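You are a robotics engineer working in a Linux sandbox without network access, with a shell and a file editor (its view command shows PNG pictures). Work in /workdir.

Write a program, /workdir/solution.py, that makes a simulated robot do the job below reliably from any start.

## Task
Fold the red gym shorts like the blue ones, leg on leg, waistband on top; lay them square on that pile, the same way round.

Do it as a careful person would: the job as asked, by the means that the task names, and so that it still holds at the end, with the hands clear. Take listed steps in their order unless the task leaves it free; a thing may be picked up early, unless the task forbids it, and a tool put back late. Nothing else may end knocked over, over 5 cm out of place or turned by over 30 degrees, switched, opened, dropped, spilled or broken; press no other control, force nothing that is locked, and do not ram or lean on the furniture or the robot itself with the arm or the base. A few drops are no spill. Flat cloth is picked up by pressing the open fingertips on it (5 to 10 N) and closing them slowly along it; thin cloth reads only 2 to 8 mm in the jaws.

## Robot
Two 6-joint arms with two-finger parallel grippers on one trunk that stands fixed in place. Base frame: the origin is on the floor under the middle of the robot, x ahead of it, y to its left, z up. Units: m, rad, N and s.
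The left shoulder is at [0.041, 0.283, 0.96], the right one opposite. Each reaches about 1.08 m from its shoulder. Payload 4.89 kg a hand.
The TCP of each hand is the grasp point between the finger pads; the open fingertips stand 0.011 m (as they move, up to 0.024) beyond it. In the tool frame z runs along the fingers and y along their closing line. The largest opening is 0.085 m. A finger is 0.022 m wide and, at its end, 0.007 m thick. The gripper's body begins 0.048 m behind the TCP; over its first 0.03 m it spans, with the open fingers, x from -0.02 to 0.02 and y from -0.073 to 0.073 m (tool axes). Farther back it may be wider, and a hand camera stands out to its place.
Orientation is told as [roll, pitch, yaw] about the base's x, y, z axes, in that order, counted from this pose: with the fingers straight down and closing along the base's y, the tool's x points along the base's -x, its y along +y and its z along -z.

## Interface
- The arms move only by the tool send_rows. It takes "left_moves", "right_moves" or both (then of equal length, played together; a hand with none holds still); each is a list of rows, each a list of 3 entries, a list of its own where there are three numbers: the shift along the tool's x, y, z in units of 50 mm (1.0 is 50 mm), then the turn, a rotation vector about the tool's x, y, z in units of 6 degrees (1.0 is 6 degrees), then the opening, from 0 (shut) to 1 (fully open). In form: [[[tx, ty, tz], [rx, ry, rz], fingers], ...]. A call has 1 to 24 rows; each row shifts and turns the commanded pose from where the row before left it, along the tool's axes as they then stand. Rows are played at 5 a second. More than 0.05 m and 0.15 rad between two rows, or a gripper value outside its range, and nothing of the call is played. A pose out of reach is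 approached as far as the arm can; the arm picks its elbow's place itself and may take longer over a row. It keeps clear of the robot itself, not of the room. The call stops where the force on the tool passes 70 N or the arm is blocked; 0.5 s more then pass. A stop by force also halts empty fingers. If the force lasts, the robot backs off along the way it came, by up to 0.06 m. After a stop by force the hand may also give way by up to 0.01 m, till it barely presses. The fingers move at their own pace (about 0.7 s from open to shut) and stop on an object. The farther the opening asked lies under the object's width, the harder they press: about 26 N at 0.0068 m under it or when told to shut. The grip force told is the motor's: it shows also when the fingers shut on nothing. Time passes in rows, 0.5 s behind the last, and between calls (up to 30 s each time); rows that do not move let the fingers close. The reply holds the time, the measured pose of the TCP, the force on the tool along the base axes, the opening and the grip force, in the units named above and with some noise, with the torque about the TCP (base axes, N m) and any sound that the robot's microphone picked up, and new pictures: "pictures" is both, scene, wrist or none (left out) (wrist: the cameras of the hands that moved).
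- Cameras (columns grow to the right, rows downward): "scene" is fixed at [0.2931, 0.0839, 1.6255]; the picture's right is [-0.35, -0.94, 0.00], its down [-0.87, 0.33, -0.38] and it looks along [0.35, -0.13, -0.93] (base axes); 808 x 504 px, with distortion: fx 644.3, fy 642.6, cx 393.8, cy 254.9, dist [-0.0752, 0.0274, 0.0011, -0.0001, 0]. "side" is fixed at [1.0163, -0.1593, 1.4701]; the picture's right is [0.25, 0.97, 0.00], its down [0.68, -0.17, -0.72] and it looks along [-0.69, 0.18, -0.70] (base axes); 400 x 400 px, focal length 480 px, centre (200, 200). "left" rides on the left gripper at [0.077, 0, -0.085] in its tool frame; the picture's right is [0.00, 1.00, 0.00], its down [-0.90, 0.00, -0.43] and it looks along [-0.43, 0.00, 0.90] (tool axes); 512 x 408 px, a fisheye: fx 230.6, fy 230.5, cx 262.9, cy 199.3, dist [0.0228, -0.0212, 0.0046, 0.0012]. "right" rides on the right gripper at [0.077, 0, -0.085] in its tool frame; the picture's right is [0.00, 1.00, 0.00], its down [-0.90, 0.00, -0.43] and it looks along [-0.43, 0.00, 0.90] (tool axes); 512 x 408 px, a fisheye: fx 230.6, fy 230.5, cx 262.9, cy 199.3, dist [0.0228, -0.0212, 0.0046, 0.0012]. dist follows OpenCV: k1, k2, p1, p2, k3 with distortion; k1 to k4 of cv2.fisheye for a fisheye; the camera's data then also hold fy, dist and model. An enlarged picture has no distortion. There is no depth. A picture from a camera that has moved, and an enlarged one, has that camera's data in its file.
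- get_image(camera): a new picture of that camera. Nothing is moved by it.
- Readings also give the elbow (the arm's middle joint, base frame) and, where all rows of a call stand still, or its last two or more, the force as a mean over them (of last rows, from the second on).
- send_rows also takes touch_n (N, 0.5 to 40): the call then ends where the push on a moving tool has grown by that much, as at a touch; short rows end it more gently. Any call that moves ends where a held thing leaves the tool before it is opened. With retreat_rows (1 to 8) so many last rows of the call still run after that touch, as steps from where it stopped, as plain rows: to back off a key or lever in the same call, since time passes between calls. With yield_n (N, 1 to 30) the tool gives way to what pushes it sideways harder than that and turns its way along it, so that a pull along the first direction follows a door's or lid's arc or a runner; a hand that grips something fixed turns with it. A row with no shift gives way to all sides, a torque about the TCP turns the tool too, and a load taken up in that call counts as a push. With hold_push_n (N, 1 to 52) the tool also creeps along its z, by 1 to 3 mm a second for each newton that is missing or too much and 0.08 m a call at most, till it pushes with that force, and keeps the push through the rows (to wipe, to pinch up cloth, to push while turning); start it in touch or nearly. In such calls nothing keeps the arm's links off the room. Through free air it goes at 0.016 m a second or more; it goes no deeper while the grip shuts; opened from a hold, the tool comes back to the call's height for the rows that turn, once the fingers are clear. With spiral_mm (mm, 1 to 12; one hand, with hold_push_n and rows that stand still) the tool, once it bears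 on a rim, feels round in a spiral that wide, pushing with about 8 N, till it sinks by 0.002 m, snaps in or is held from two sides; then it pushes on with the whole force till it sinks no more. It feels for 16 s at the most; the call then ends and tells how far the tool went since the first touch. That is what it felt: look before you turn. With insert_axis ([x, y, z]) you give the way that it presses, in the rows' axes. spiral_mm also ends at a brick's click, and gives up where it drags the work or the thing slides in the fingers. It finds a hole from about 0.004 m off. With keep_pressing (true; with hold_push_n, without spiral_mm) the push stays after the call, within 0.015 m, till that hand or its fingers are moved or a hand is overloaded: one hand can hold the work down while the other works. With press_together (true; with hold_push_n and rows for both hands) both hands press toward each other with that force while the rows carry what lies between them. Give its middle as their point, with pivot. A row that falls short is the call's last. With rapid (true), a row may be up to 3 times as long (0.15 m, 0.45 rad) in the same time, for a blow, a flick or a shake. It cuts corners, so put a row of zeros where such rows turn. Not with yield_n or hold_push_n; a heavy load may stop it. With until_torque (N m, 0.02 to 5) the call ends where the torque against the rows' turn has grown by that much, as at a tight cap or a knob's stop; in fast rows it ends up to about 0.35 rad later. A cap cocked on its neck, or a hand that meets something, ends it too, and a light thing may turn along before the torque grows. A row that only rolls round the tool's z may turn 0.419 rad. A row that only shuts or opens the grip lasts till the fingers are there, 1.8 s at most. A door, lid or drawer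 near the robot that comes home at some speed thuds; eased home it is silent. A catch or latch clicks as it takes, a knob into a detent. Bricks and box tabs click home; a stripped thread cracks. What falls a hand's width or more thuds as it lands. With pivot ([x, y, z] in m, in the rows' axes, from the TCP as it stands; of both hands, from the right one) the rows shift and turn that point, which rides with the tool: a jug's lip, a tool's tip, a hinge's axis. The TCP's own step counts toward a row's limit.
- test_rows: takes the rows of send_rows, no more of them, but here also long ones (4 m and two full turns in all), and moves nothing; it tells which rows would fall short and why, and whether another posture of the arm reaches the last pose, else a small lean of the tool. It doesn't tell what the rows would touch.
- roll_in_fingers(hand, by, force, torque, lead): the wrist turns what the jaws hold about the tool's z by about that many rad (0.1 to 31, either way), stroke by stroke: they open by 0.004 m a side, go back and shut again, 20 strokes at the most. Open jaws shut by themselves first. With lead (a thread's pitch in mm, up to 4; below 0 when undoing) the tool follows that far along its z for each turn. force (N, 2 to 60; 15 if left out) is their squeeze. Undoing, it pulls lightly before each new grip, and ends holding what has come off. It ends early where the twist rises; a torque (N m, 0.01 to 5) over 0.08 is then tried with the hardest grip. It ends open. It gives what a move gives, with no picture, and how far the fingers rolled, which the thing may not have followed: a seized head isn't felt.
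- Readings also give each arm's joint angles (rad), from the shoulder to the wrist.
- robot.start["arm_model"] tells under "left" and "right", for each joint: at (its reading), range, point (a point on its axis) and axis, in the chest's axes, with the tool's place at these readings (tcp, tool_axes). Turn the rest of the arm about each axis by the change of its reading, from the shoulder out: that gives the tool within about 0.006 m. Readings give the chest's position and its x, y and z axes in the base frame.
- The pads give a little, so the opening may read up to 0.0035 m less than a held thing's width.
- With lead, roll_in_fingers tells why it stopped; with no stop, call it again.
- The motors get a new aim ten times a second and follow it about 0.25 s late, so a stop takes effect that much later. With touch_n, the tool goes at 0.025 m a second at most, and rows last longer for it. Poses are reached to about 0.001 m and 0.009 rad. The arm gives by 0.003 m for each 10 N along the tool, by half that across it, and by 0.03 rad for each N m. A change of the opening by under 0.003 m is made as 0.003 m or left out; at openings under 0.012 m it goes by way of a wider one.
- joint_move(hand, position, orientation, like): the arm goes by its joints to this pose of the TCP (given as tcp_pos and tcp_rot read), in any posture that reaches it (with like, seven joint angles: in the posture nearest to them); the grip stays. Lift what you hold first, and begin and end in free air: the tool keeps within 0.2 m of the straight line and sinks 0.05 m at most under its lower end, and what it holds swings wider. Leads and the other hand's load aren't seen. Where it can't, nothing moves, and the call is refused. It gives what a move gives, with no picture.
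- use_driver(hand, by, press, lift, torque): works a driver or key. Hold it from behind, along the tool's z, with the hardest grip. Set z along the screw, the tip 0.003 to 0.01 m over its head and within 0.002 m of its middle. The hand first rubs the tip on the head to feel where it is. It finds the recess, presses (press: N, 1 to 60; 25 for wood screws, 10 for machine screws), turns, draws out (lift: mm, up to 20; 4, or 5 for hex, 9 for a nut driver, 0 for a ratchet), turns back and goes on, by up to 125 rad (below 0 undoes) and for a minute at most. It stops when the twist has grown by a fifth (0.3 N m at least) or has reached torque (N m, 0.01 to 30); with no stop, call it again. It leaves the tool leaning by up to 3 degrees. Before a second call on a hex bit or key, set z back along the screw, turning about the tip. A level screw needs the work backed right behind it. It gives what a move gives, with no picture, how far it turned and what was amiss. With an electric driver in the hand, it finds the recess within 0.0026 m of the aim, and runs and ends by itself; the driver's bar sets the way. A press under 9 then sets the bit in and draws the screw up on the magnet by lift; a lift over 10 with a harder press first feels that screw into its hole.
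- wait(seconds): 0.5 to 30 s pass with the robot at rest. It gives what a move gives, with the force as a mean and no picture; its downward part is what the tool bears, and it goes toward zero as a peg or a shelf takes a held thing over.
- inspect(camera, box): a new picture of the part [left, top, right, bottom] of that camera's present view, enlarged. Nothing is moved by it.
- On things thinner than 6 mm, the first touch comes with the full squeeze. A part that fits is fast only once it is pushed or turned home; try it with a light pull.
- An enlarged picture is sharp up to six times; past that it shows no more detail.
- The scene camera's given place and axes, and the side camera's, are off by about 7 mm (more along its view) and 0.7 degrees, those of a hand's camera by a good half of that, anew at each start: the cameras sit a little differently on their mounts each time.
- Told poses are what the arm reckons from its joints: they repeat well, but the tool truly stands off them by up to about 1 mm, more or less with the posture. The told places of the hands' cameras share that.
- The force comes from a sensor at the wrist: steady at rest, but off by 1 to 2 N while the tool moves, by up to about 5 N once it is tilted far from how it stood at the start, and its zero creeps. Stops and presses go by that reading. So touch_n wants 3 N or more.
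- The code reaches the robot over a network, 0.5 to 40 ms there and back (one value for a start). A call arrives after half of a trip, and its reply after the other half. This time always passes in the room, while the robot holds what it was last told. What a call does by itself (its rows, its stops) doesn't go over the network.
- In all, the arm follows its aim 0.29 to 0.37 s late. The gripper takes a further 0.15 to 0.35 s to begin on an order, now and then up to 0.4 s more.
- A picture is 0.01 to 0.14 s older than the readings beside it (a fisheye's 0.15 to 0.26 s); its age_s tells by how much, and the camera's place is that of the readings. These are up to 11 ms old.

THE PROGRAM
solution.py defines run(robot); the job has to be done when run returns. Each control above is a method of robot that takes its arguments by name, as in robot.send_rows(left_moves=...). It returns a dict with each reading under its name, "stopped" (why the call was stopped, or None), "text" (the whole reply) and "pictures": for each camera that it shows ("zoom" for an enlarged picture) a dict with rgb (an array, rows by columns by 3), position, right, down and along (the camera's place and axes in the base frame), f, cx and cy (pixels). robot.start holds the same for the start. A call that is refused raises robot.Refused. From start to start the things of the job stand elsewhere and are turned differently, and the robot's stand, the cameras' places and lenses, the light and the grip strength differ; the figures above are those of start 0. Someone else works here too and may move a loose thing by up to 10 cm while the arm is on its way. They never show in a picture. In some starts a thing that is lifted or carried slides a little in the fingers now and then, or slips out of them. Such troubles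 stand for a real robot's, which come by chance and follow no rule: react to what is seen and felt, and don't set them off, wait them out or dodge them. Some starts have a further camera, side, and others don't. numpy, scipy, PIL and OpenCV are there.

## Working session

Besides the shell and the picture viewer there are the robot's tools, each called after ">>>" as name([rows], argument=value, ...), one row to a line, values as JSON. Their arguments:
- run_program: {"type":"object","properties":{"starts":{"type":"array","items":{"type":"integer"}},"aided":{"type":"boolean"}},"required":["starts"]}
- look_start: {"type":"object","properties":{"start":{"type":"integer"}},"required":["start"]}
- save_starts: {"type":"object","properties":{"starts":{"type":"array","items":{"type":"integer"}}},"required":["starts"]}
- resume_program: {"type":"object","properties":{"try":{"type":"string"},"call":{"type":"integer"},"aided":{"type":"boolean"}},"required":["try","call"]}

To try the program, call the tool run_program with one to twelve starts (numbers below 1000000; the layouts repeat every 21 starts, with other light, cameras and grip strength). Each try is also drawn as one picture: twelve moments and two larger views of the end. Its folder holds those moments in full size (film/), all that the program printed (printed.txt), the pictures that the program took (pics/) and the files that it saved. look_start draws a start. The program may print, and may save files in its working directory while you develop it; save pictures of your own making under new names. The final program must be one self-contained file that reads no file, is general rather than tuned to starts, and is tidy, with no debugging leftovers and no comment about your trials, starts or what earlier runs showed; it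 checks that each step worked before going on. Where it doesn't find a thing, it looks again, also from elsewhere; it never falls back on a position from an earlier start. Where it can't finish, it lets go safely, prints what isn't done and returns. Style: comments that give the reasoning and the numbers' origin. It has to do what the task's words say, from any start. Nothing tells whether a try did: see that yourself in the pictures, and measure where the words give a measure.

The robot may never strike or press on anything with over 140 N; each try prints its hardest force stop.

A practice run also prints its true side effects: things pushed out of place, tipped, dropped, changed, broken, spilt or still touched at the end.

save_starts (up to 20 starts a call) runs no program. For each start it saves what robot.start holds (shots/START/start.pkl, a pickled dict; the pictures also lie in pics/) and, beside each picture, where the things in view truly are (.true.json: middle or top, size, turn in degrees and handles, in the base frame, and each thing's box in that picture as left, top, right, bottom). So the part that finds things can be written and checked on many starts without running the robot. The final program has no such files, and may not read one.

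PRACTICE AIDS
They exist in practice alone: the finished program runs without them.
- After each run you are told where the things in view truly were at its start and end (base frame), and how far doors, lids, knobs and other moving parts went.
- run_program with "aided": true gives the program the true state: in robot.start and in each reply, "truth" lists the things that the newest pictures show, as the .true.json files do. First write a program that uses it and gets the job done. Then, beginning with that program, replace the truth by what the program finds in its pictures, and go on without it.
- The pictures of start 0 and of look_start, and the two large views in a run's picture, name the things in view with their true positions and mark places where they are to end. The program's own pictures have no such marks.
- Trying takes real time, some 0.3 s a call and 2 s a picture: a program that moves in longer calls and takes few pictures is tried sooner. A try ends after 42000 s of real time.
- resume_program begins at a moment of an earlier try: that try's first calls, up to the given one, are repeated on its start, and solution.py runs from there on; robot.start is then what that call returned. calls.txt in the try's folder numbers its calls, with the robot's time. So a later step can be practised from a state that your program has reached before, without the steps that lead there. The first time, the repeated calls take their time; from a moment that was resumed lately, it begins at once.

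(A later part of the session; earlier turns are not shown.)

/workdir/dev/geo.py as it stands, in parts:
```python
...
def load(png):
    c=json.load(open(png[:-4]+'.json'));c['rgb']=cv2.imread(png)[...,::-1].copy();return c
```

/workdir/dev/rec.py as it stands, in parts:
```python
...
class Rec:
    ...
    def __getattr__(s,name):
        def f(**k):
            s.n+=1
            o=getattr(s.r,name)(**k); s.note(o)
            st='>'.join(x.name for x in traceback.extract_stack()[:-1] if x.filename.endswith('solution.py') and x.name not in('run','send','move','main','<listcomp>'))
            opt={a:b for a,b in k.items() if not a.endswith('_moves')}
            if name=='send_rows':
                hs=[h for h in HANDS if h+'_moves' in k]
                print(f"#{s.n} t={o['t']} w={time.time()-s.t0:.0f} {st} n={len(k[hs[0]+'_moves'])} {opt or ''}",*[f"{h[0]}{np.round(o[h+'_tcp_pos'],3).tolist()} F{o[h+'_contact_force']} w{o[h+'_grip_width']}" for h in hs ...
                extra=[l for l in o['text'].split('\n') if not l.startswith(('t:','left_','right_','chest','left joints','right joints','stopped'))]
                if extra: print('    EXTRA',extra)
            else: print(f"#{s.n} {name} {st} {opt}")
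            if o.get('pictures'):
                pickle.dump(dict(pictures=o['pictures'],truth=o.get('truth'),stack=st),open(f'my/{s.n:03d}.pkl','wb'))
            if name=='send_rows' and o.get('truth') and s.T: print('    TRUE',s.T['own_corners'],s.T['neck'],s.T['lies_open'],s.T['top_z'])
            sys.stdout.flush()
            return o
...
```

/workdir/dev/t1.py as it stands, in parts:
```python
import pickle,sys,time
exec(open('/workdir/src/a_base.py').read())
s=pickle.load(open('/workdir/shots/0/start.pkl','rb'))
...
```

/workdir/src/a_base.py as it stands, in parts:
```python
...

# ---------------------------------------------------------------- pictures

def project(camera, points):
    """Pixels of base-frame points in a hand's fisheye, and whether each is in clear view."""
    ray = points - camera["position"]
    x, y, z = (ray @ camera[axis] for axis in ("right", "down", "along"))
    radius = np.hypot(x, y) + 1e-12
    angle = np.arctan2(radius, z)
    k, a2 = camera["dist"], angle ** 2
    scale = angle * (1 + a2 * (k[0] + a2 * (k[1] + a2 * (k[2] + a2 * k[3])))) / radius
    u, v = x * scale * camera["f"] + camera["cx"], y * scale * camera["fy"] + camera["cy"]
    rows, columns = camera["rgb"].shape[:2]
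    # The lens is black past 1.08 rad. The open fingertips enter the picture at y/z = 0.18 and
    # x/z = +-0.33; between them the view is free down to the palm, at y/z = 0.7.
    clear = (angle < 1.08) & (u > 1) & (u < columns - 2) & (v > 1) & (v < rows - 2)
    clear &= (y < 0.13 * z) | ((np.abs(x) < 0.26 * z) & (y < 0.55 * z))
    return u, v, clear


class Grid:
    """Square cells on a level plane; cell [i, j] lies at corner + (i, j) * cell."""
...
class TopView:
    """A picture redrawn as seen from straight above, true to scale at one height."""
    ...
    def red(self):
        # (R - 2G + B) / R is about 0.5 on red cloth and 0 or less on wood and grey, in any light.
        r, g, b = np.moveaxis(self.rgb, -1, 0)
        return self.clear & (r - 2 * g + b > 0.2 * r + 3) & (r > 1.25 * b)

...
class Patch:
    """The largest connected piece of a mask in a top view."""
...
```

>>> run_program(starts=[0,1,2,3,5,7,8,9,11,14,16,19], aided=true)

```text
start 0: the program ran to its end; ended at 106 s after 45 calls; force stops 0; side effects: none; picture: runs/008_start0/film.png
truly, at the start (base frame, m): red gym shorts middle [0.638, 0.086, 0.782], its own corners (two of the hem, then the upper outer ends) [[0.657, 0.047, 0.751], [0.751, 0.127, 0.751], [0.691, 0.214, 0.756], [0.572, 0.159, 0.752]], the middle of its top edge [0.683, 0.153, 0.751], 18% lying open
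truly, at the end (base frame, m): red gym shorts middle [0.813, 0.081, 0.759], its own corners (two of the hem, then the upper outer ends) [[0.933, -0.173, 0.758], [0.448, 0.035, 0.764], [0.768, 0.35, 0.755], [1.033, 0.181, 0.766]], the middle of its top edge [0.924, 0.256, 0.76], 72% lying open

start 1: the program ran to its end; ended at 51 s after 23 calls; force stops 0; side effects: none; picture: runs/008_start1/film.png
truly, at the start (base frame, m): red gym shorts middle [0.828, -0.392, 0.782], its own corners (two of the hem, then the upper outer ends) [[0.872, -0.394, 0.751], [0.845, -0.273, 0.751], [0.74, -0.287, 0.756], [0.733, -0.417, 0.752]], the middle of its top edge [0.79, -0.322, 0.751], 19% lying open; folded blue shorts middle [0.653, 0.165, 0.778], turned 99.0 degrees; folded blue shorts middle [0.662, 0.17, 0.762], turned 97.0 degrees; linen tray middle [0.651, 0.161, 0.756], turned 98.0 degrees
truly, at the end (base frame, m): red gym shorts middle [0.95, -0.101, 0.778], its own corners (two of the hem, then the upper outer ends) [[0.928, -0.049, 0.756], [0.817, -0.307, 0.752], [0.897, -0.102, 0.752], [0.886, -0.013, 0.752]], the middle of its top edge [0.935, 0.026, 0.752], 29% lying open

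start 2: the program ran to its end; ended at 92 s after 40 calls; force stops 0; side effects: gym shorts on the floor; picture: runs/008_start2/film.png
truly, at the start (base frame, m): red gym shorts middle [0.778, 0.224, 0.782], its own corners (two of the hem, then the upper outer ends) [[0.822, 0.23, 0.751], [0.774, 0.344, 0.752], [0.673, 0.313, 0.756], [0.69, 0.183, 0.752]], the middle of its top edge [0.728, 0.286, 0.751], 19% lying open
truly, at the end (base frame, m): red gym shorts middle [0.875, -0.027, 0.026], its own corners (two of the hem, then the upper outer ends) [[0.807, -0.147, 0.008], [0.875, -0.013, 0.001], [0.849, 0.15, 0.048], [0.751, 0.031, 0.009]], the middle of its top edge [0.816, 0.046, 0.003], 25% lying open
CRASH th = self.bench.find(TopView.red, points, margin)
                 ~~~~~~~~~~~~~~~^^^^^^^^^^^^^^^^^^^^^^^^^^^^^
  File "solution.py", line 445, in find
    raise Failed(f"the {colour.__name__} shorts are not to be seen on the table")
<run_path>.Failed: the red shorts are not to be seen on the table

start 3: the program ran to its end; ended at 117 s after 47 calls; force stops 0; side effects: none; picture: runs/008_start3/film.png
truly, at the start (base frame, m): red gym shorts middle [0.744, -0.1, 0.782], its own corners (two of the hem, then the upper outer ends) [[0.779, -0.126, 0.751], [0.824, -0.01, 0.751], [0.729, 0.037, 0.756], [0.651, -0.067, 0.752]], the middle of its top edge [0.751, -0.02, 0.751], 19% lying open; folded blue shorts middle [0.726, 0.395, 0.778], turned 82.0 degrees; folded blue shorts middle [0.736, 0.392, 0.762], turned 80.0 degrees; linen tray middle [0.723, 0.392, 0.756], turned 81.0 degrees
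truly, at the end (base frame, m): red gym shorts middle [0.882, 0.26, 0.775], its own corners (two of the hem, then the upper outer ends) [[0.842, 0.135, 0.751], [0.907, 0.611, 0.764], [0.722, 0.276, 0.808], [0.943, 0.031, 0.762]], the middle of its top edge [0.841, 0.163, 0.788], 39% lying open; folded blue shorts middle [0.733, 0.389, 0.778], turned 83.0 degrees; folded blue shorts middle [0.744, 0.386, 0.762], turned 81.0 degrees; linen tray middle [0.73, 0.386, 0.756], turned 82.0 degrees

start 5: the program ran to its end; ended at 97 s after 40 calls; force stops 0; side effects: none; picture: runs/008_start5/film.png
truly, at the start (base frame, m): red gym shorts middle [0.527, -0.526, 0.782], its own corners (two of the hem, then the upper outer ends) [[0.569, -0.535, 0.751], [0.561, -0.411, 0.752], [0.455, -0.409, 0.756], [0.429, -0.536, 0.752]], the middle of its top edge [0.499, -0.451, 0.751], 19% lying open; folded blue shorts middle [0.649, 0.07, 0.778], turned 83.0 degrees; folded blue shorts middle [0.659, 0.071, 0.762], turned 82.0 degrees; linen tray middle [0.646, 0.067, 0.756], turned 83.0 degrees
truly, at the end (base frame, m): red gym shorts middle [0.775, -0.329, 0.761], its own corners (two of the hem, then the upper outer ends) [[0.856, 0.006, 0.752], [0.951, -0.603, 0.782], [0.595, -0.498, 0.754], [0.558, -0.239, 0.756]], the middle of its top edge [0.6, -0.366, 0.764], 61% lying open; folded blue shorts middle [0.649, 0.07, 0.778], turned 83.0 degrees; folded blue shorts middle [0.659, 0.071, 0.762], turned 82.0 degrees; linen tray middle [0.646, 0.067, 0.756], turned 83.0 degrees

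start 7: the program ran to its end; ended at 59 s after 29 calls; force stops 0; side effects: none; picture: runs/008_start7/film.png
truly, at the start (base frame, m): red gym shorts middle [0.818, 0.172, 0.782], its own corners (two of the hem, then the upper outer ends) [[0.777, 0.184, 0.751], [0.773, 0.06, 0.751], [0.878, 0.047, 0.756], [0.916, 0.172, 0.752]], the middle of its top edge [0.839, 0.094, 0.751], 18% lying open
truly, at the end (base frame, m): red gym shorts middle [0.502, -0.072, 0.775], its own corners (two of the hem, then the upper outer ends) [[0.479, -0.169, 0.751], [0.693, 0.093, 0.751], [0.527, -0.066, 0.751], [0.448, -0.247, 0.753]], the middle of its top edge [0.432, -0.147, 0.751], 28% lying open

start 8: the program ran to its end; ended at 112 s after 47 calls; force stops 0; side effects: none; picture: runs/008_start8/film.png
truly, at the start (base frame, m): red gym shorts middle [0.613, 0.109, 0.782], its own corners (two of the hem, then the upper outer ends) [[0.657, 0.109, 0.751], [0.623, 0.228, 0.751], [0.519, 0.21, 0.756], [0.519, 0.079, 0.752]], the middle of its top edge [0.571, 0.177, 0.751], 18% lying open; folded blue shorts middle [0.628, 0.555, 0.778], turned 87.0 degrees; folded blue shorts middle [0.638, 0.556, 0.762], turned 85.0 degrees; linen tray middle [0.625, 0.552, 0.756], turned 86.0 degrees
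truly, at the end (base frame, m): red gym shorts middle [0.773, 0.073, 0.757], its own corners (two of the hem, then the upper outer ends) [[0.435, 0.213, 0.756], [0.999, 0.338, 0.754], [0.985, -0.094, 0.771], [0.668, -0.18, 0.743]], the middle of its top edge [0.84, -0.142, 0.761], 75% lying open

start 9: the program ran to its end; ended at 119 s after 46 calls; force stops 0; side effects: none; picture: runs/008_start9/film.png
truly, at the start (base frame, m): red gym shorts middle [0.746, 0.246, 0.782], its own corners (two of the hem, then the upper outer ends) [[0.789, 0.237, 0.751], [0.779, 0.361, 0.752], [0.673, 0.363, 0.756], [0.649, 0.234, 0.752]], the middle of its top edge [0.718, 0.32, 0.751], 19% lying open
truly, at the end (base frame, m): red gym shorts middle [0.748, 0.298, 0.755], its own corners (two of the hem, then the upper outer ends) [[0.446, 0.476, 0.72], [1.065, 0.485, 0.763], [0.893, 0.064, 0.753], [0.563, 0.108, 0.763]], the middle of its top edge [0.756, 0.08, 0.752], 78% lying open

start 11: the program ran to its end; ended at 47 s after 23 calls; force stops 0; side effects: none; picture: runs/008_start11/film.png
truly, at the start (base frame, m): red gym shorts middle [0.66, 0.005, 0.782], its own corners (two of the hem, then the upper outer ends) [[0.704, 0.003, 0.751], [0.676, 0.123, 0.751], [0.571, 0.11, 0.756], [0.566, -0.021, 0.752]], the middle of its top edge [0.622, 0.074, 0.751], 18% lying open; folded blue shorts middle [0.513, 0.535, 0.778], turned 92.0 degrees; folded blue shorts middle [0.524, 0.535, 0.762], turned 90.0 degrees
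truly, at the end (base frame, m): red gym shorts middle [0.95, 0.283, 0.775], its own corners (two of the hem, then the upper outer ends) [[0.932, 0.346, 0.757], [0.798, 0.112, 0.752], [0.917, 0.3, 0.751], [0.9, 0.397, 0.762]], the middle of its top edge [0.936, 0.4, 0.751], 29% lying open

start 14: the program ran to its end; ended at 90 s after 40 calls; force stops 0; side effects: none; picture: runs/008_start14/film.png
truly, at the start (base frame, m): red gym shorts middle [0.871, -0.212, 0.782], its own corners (two of the hem, then the upper outer ends) [[0.831, -0.193, 0.751], [0.808, -0.315, 0.751], [0.909, -0.345, 0.756], [0.967, -0.228, 0.752]], the middle of its top edge [0.878, -0.292, 0.751], 18% lying open
truly, at the end (base frame, m): red gym shorts middle [0.676, -0.306, 0.761], its own corners (two of the hem, then the upper outer ends) [[0.965, -0.217, 0.765], [0.382, -0.058, 0.751], [0.689, -0.355, 0.751], [0.734, -0.561, 0.76]], the middle of its top edge [0.798, -0.379, 0.751], 63% lying open; folded blue shorts middle [0.9, -0.65, 0.778], turned -86.0 degrees; folded blue shorts middle [0.891, -0.652, 0.762], turned -88.0 degrees; linen tray middle [0.902, -0.647, 0.756], turned -87.0 degrees

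start 16: the program ran to its end; ended at 109 s after 46 calls; force stops 0; side effects: none; picture: runs/008_start16/film.png
truly, at the start (base frame, m): red gym shorts middle [0.595, -0.047, 0.782], its own corners (two of the hem, then the upper outer ends) [[0.633, -0.068, 0.751], [0.66, 0.053, 0.751], [0.559, 0.086, 0.756], [0.498, -0.029, 0.752]], the middle of its top edge [0.59, 0.032, 0.751], 19% lying open
truly, at the end (base frame, m): red gym shorts middle [0.789, 0.005, 0.761], its own corners (two of the hem, then the upper outer ends) [[0.459, 0.047, 0.765], [0.983, 0.213, 0.757], [0.897, -0.144, 0.751], [0.642, 0.021, 0.772]], the middle of its top edge [0.768, -0.092, 0.77], 48% lying open

start 19: the program ran to its end; ended at 109 s after 44 calls; force stops 0; side effects: none; picture: runs/008_start19/film.png
truly, at the start (base frame, m): red gym shorts middle [0.613, 0.026, 0.782], its own corners (two of the hem, then the upper outer ends) [[0.62, -0.017, 0.751], [0.732, 0.035, 0.751], [0.697, 0.135, 0.756], [0.568, 0.113, 0.752]], the middle of its top edge [0.673, 0.079, 0.751], 18% lying open
truly, at the end (base frame, m): red gym shorts middle [0.77, -0.111, 0.758], its own corners (two of the hem, then the upper outer ends) [[0.448, 0.042, 0.762], [1.004, 0.129, 0.763], [0.952, -0.306, 0.78], [0.628, -0.354, 0.764]], the middle of its top edge [0.805, -0.331, 0.755], 79% lying open
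```

```bash
cd /workdir; cat > dev/sheet.py <<'E'
# sheet.py out size half run:start[:indices] ...   top views of the recorded pictures, true corners marked
import sys,glob,pickle
exec(open('/workdir/src/a_base.py').read())
out,S,half=sys.argv[1],int(sys.argv[2]),float(sys.argv[3]);cols=int(sys.argv[4])
rows=[]
for a in sys.argv[5:]:
    a=a.split(':');fs=sorted(glob.glob(f'/workdir/runs/{int(a[0]):03d}_start{a[1]}/my/[0-9]*.pkl'))
    if len(a)>2:
        if a[2].startswith('#'): fs=[f for f in fs if str(int(f[-7:-4])) in a[2][1:].split(',')]
        elif a[2][0].isalpha(): fs=[f for f in fs if a[2] in pickle.load(open(f,'rb'))['stack']]
        else: fs=eval('fs['+a[2].replace('..',':')+']')
    ims=[]
    for f in fs if isinstance(fs,list) else [fs]:
        d=pickle.load(open(f,'rb'));cam=list(d['pictures'].values())[0]
        if 'dist' not in cam: continue
        T=[t for t in d['truth'] or [] if t['name'].startswith('red')]
        v=TopView(cam,Grid((0.8,0),(0.65,1.2),0.01),0.754);p=Patch(v,v.red())
        c=T[0]['centre'][:2] if T else (p.middle if p.area else cam['position'][:2])
        g=Grid(c,half,2*half/S);v=TopView(cam,g,0.754)
        im=v.rgb.astype(np.uint8)[::-1,::-1,::-1].copy()
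        if T:
            for k,q in enumerate(T[0]['own_corners']+[T[0]['neck']]):
                q=np.array(q);e=cam['position'];q=e+(q-e)*(e[2]-0.754)/max(e[2]-q[2],0.01)
                ij=(S-1-(q[:2]-g.corner)/g.cell).round().astype(int)
                cv2.circle(im,(int(ij[1]),int(ij[0])),3,[(0,255,0),(0,160,0),(255,255,0),(255,0,0),(255,255,255)][k],1)
        cv2.putText(im,a[1]+'#'+f[-7:-4],(4,14),0,0.45,(255,255,255),2);cv2.putText(im,a[1]+'#'+f[-7:-4],(4,14),0,0.45,(0,0,0),1);ims.append(im)
    rows.append(ims)
if cols: al=sum(rows,[]);rows=[al[i:i+cols] for i in range(0,len(al),cols)]
rows=[np.hstack(r) for r in rows if r];W=max(r.shape[1] for r in rows)
cv2.imwrite(out,np.vstack([np.pad(r,((0,0),(0,W-r.shape[1]),(0,0))) for r in rows]))
E
python dev/sheet.py pics/a.png 300 0.45 0 8:0:2.. 8:1:2.. 8:2:2..7 8:3:2..7 8:5:2..7 8:7:2..; python dev/sheet.py pics/b.png 300 0.45 0 8:8:2.. 8:9:2.. 8:11:2.. 8:14:2.. 8:16:2.. 8:19:2..; grep -v TRUE runs/008_start8/log.txt | cut -c1-230
```

```text
#1 t=2.2 w=1 survey n=8 {'rapid': True} l[0.556, 0.3, 1.334] F[0.2, 0.0, -0.7] w0.0851 r[0.555, -0.3, 1.333] F[-0.1, -0.4, -0.2] w0.0851 
#2 get_image survey>picture {'camera': 'left'}
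#3 get_image survey>picture {'camera': 'right'}
#4 t=4.7 w=5 survey>feel_table>travel n=8 {'rapid': True} l[0.846, 0.183, 0.915] F[-0.4, -0.1, 0.0] w0.0358 
#5 t=6.2 w=6 survey>feel_table n=4  l[0.846, 0.184, 0.816] F[0.2, -0.7, 0.2] w0.0358 
#6 t=8.8 w=8 survey>feel_table n=5 {'touch_n': 5} l[0.847, 0.184, 0.773] F[0.5, -0.1, 1.4] w0.0358 STOP stopped in row 3 (left hand): the force on the tool changed by as much as was asked; the commanded pose now li
#7 t=10.2 w=9 survey>feel_table n=4 {'rapid': True} l[0.845, 0.184, 0.915] F[0.2, -0.3, -0.6] w0.0358 
#8 t=12.2 w=10 look>find>view>travel n=7 {'rapid': True} l[0.687, 0.149, 1.035] F[0.5, -0.3, -0.4] w0.0358 
#9 get_image look>find>view>picture {'camera': 'left'}
top 0.751100047999984
#10 t=14.9 w=13 pinch_corner>pinch>travel n=10 {'rapid': True} l[0.616, 0.009, 0.915] F[0.5, 0.2, 0.7] w0.0358 
#11 t=16.7 w=27 pinch_corner>pinch n=6  l[0.616, 0.009, 0.784] F[0.5, 0.8, 2.7] w0.0365 
#12 t=19.7 w=91 pinch_corner>pinch n=5 {'hold_push_n': 7} l[0.617, 0.009, 0.783] F[0.0, 2.2, 11.0] w0.0077 
#13 t=24.4 w=194 trail n=20  l[0.574, 0.054, 1.487] F[-0.3, 0.4, -3.0] w0.0061 
#14 t=29.0 w=302 trail n=20  l[0.979, 0.28, 0.916] F[-0.4, -0.2, 0.0] w0.0061 
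#15 t=30.2 w=335 let_go>grip n=1  l[0.979, 0.28, 0.916] F[-0.7, -0.2, 0.5] w0.0358 
#16 t=31.4 w=353 let_go n=3  l[0.978, 0.28, 0.947] F[-0.7, 0.2, -0.6] w0.0358 
#17 t=33.6 w=355 take_tail>view>travel n=8 {'rapid': True} l[0.718, 0.031, 1.035] F[0.6, 0.8, 0.2] w0.0358 
#18 get_image take_tail>view>picture {'camera': 'left'}
#19 t=35.3 w=358 take_tail>pinch_corner>pinch>travel n=5 {'rapid': True} l[0.757, 0.147, 0.916] F[-0.9, -0.1, 0.3] w0.0358 
#20 t=37.1 w=372 take_tail>pinch_corner>pinch n=6  l[0.757, 0.147, 0.783] F[0.5, -0.1, 0.6] w0.0358 
#21 t=43.5 w=514 take_tail>pinch_corner>pinch n=5 {'hold_push_n': 7} l[0.758, 0.148, 0.777] F[0.7, -0.5, 6.9] w0.0029 
#22 t=48.6 w=613 trail n=22  l[0.577, 0.053, 1.489] F[-0.6, 0.2, -2.9] w0.0026 
#23 t=52.5 w=679 trail n=16  l[0.974, 0.28, 1.074] F[-0.4, 0.2, -1.1] w0.0026 
#24 t=55.6 w=725 take_tail>view>travel n=12 {'rapid': True} r[0.626, 0.162, 1.035] F[0.0, -0.2, 0.1] w0.0851 
#25 get_image take_tail>view>picture {'camera': 'right'}
#26 t=57.4 w=752 take_tail>pinch_corner>pinch>travel n=6 {'rapid': True} r[0.565, 0.057, 0.915] F[0.2, -0.2, 0.1] w0.0365 
#27 t=59.2 w=778 take_tail>pinch_corner>pinch n=6  r[0.564, 0.058, 0.782] F[0.2, -0.1, 0.1] w0.0365 
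#28 t=65.6 w=893 take_tail>pinch_corner>pinch n=5 {'hold_push_n': 7} r[0.565, 0.058, 0.777] F[1.4, 0.0, 6.3] w0.0029 
spread plan [0.918 0.192 0.175] 1 0.0022070270364488312
#29 t=71.1 w=966 spread>carry n=24  l[0.418, 0.382, 1.237] F[0.4, -0.9, -1.0] w0.0026 r[0.515, -0.158, 1.232] F[-0.1, 0.2, -1.4] w0.0026 
#30 t=71.9 w=975 spread>carry n=1  l[0.418, 0.382, 1.237] F[0.1, -0.8, -1.1] w0.0026 r[0.515, -0.158, 1.231] F[-0.2, 0.5, -1.5] w0.0026 
#31 t=76.3 w=1023 spread>carry n=5 {'touch_n': 4} l[0.402, 0.466, 1.235] F[0.6, -3.2, -1.3] w0.0026 r[0.529, -0.242, 1.234] F[-0.3, 3.2, -1.6] w0.0029 STOP stopped in row 4 (left hand): the force on the tool changed by as much as 
taut at 0.7193019647892964
#32 t=80.8 w=1080 spread>carry n=19  l[0.856, 0.539, 0.787] F[-0.3, -2.3, 0.9] w0.0026 r[0.978, -0.153, 0.788] F[-1.4, 2.1, 0.4] w0.0026 
#33 t=82.2 w=1093 spread>let_go>grip n=1  l[0.856, 0.539, 0.786] F[-0.2, -0.1, 0.3] w0.0365 r[0.978, -0.154, 0.788] F[0.3, -0.4, 0.1] w0.0365 
#34 t=83.8 w=1096 spread>let_go n=5  l[0.856, 0.539, 0.915] F[-0.1, -0.4, -0.8] w0.0365 r[0.977, -0.154, 0.914] F[0.0, -0.5, -0.3] w0.0365 
#35 t=86.2 w=1097 spread>look>find>view>travel n=9 {'rapid': True} l[0.739, 0.21, 1.215] F[0.0, 0.4, -0.5] w0.0365 
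#36 get_image spread>look>find>view>picture {'camera': 'left'}
depths [-0.00029333  0.0089885  -0.0059885  -0.00027312]
pair (1, 2)
assign 0.14069543514857333
#37 t=88.9 w=1100 pinch>travel n=9 {'rapid': True} l[0.868, 0.48, 0.914] F[0.1, -0.3, -0.1] w0.0365 r[0.553, 0.234, 0.915] F[0.3, -0.2, -0.4] w0.0365 
#38 t=90.7 w=1106 pinch n=6  l[0.866, 0.481, 0.784] F[-0.1, -0.1, 1.1] w0.0365 r[0.553, 0.233, 0.783] F[0.0, -0.3, 0.5] w0.0365 
#39 t=93.7 w=1141 pinch n=5 {'hold_push_n': 7} l[0.867, 0.481, 0.778] F[0.4, 0.3, 6.7] w0.0048 r[0.554, 0.234, 0.778] F[1.0, -0.3, 7.5] w0.0051 
spread plan [0.99 0.12 0.  ] 1 0.016903166460008546
#40 t=99.3 w=1219 spread>carry n=24  l[0.373, 0.314, 1.393] F[0.2, -0.5, -1.5] w0.0048 r[0.371, -0.074, 1.392] F[0.2, 0.5, -1.8] w0.0048 
#41 t=100.2 w=1231 spread>carry n=1  l[0.372, 0.313, 1.393] F[0.2, -0.1, -1.5] w0.0048 r[0.371, -0.074, 1.392] F[0.2, 0.4, -1.8] w0.0048 
#42 t=105.8 w=1314 spread>carry n=24  l[0.984, 0.318, 0.788] F[-1.3, -0.3, 0.6] w0.0048 r[0.979, -0.076, 0.787] F[-0.7, -0.1, 0.7] w0.0045 
#43 t=106.6 w=1328 spread>carry n=1  l[0.987, 0.319, 0.785] F[-1.4, 0.8, 2.9] w0.0048 r[0.983, -0.076, 0.784] F[-0.9, 0.3, 2.4] w0.0045 
#44 t=108.0 w=1347 spread>let_go>grip n=1  l[0.987, 0.318, 0.784] F[-0.5, -0.2, 0.0] w0.0355 r[0.983, -0.077, 0.784] F[0.7, -0.9, 2.1] w0.0365 
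#45 t=109.6 w=1367 spread>let_go n=5  l[0.987, 0.318, 0.915] F[0.4, 0.3, -0.6] w0.0355 r[0.981, -0.077, 0.912] F[0.2, -0.4, -0.1] w0.0365 
#46 t=112.3 w=1369 spread>look>find>view>travel n=10 {'rapid': True} l[0.704, 0.137, 1.333] F[0.0, 0.2, -0.5] w0.0355 
#47 get_image spread>look>find>view>picture {'camera': 'left'}
```

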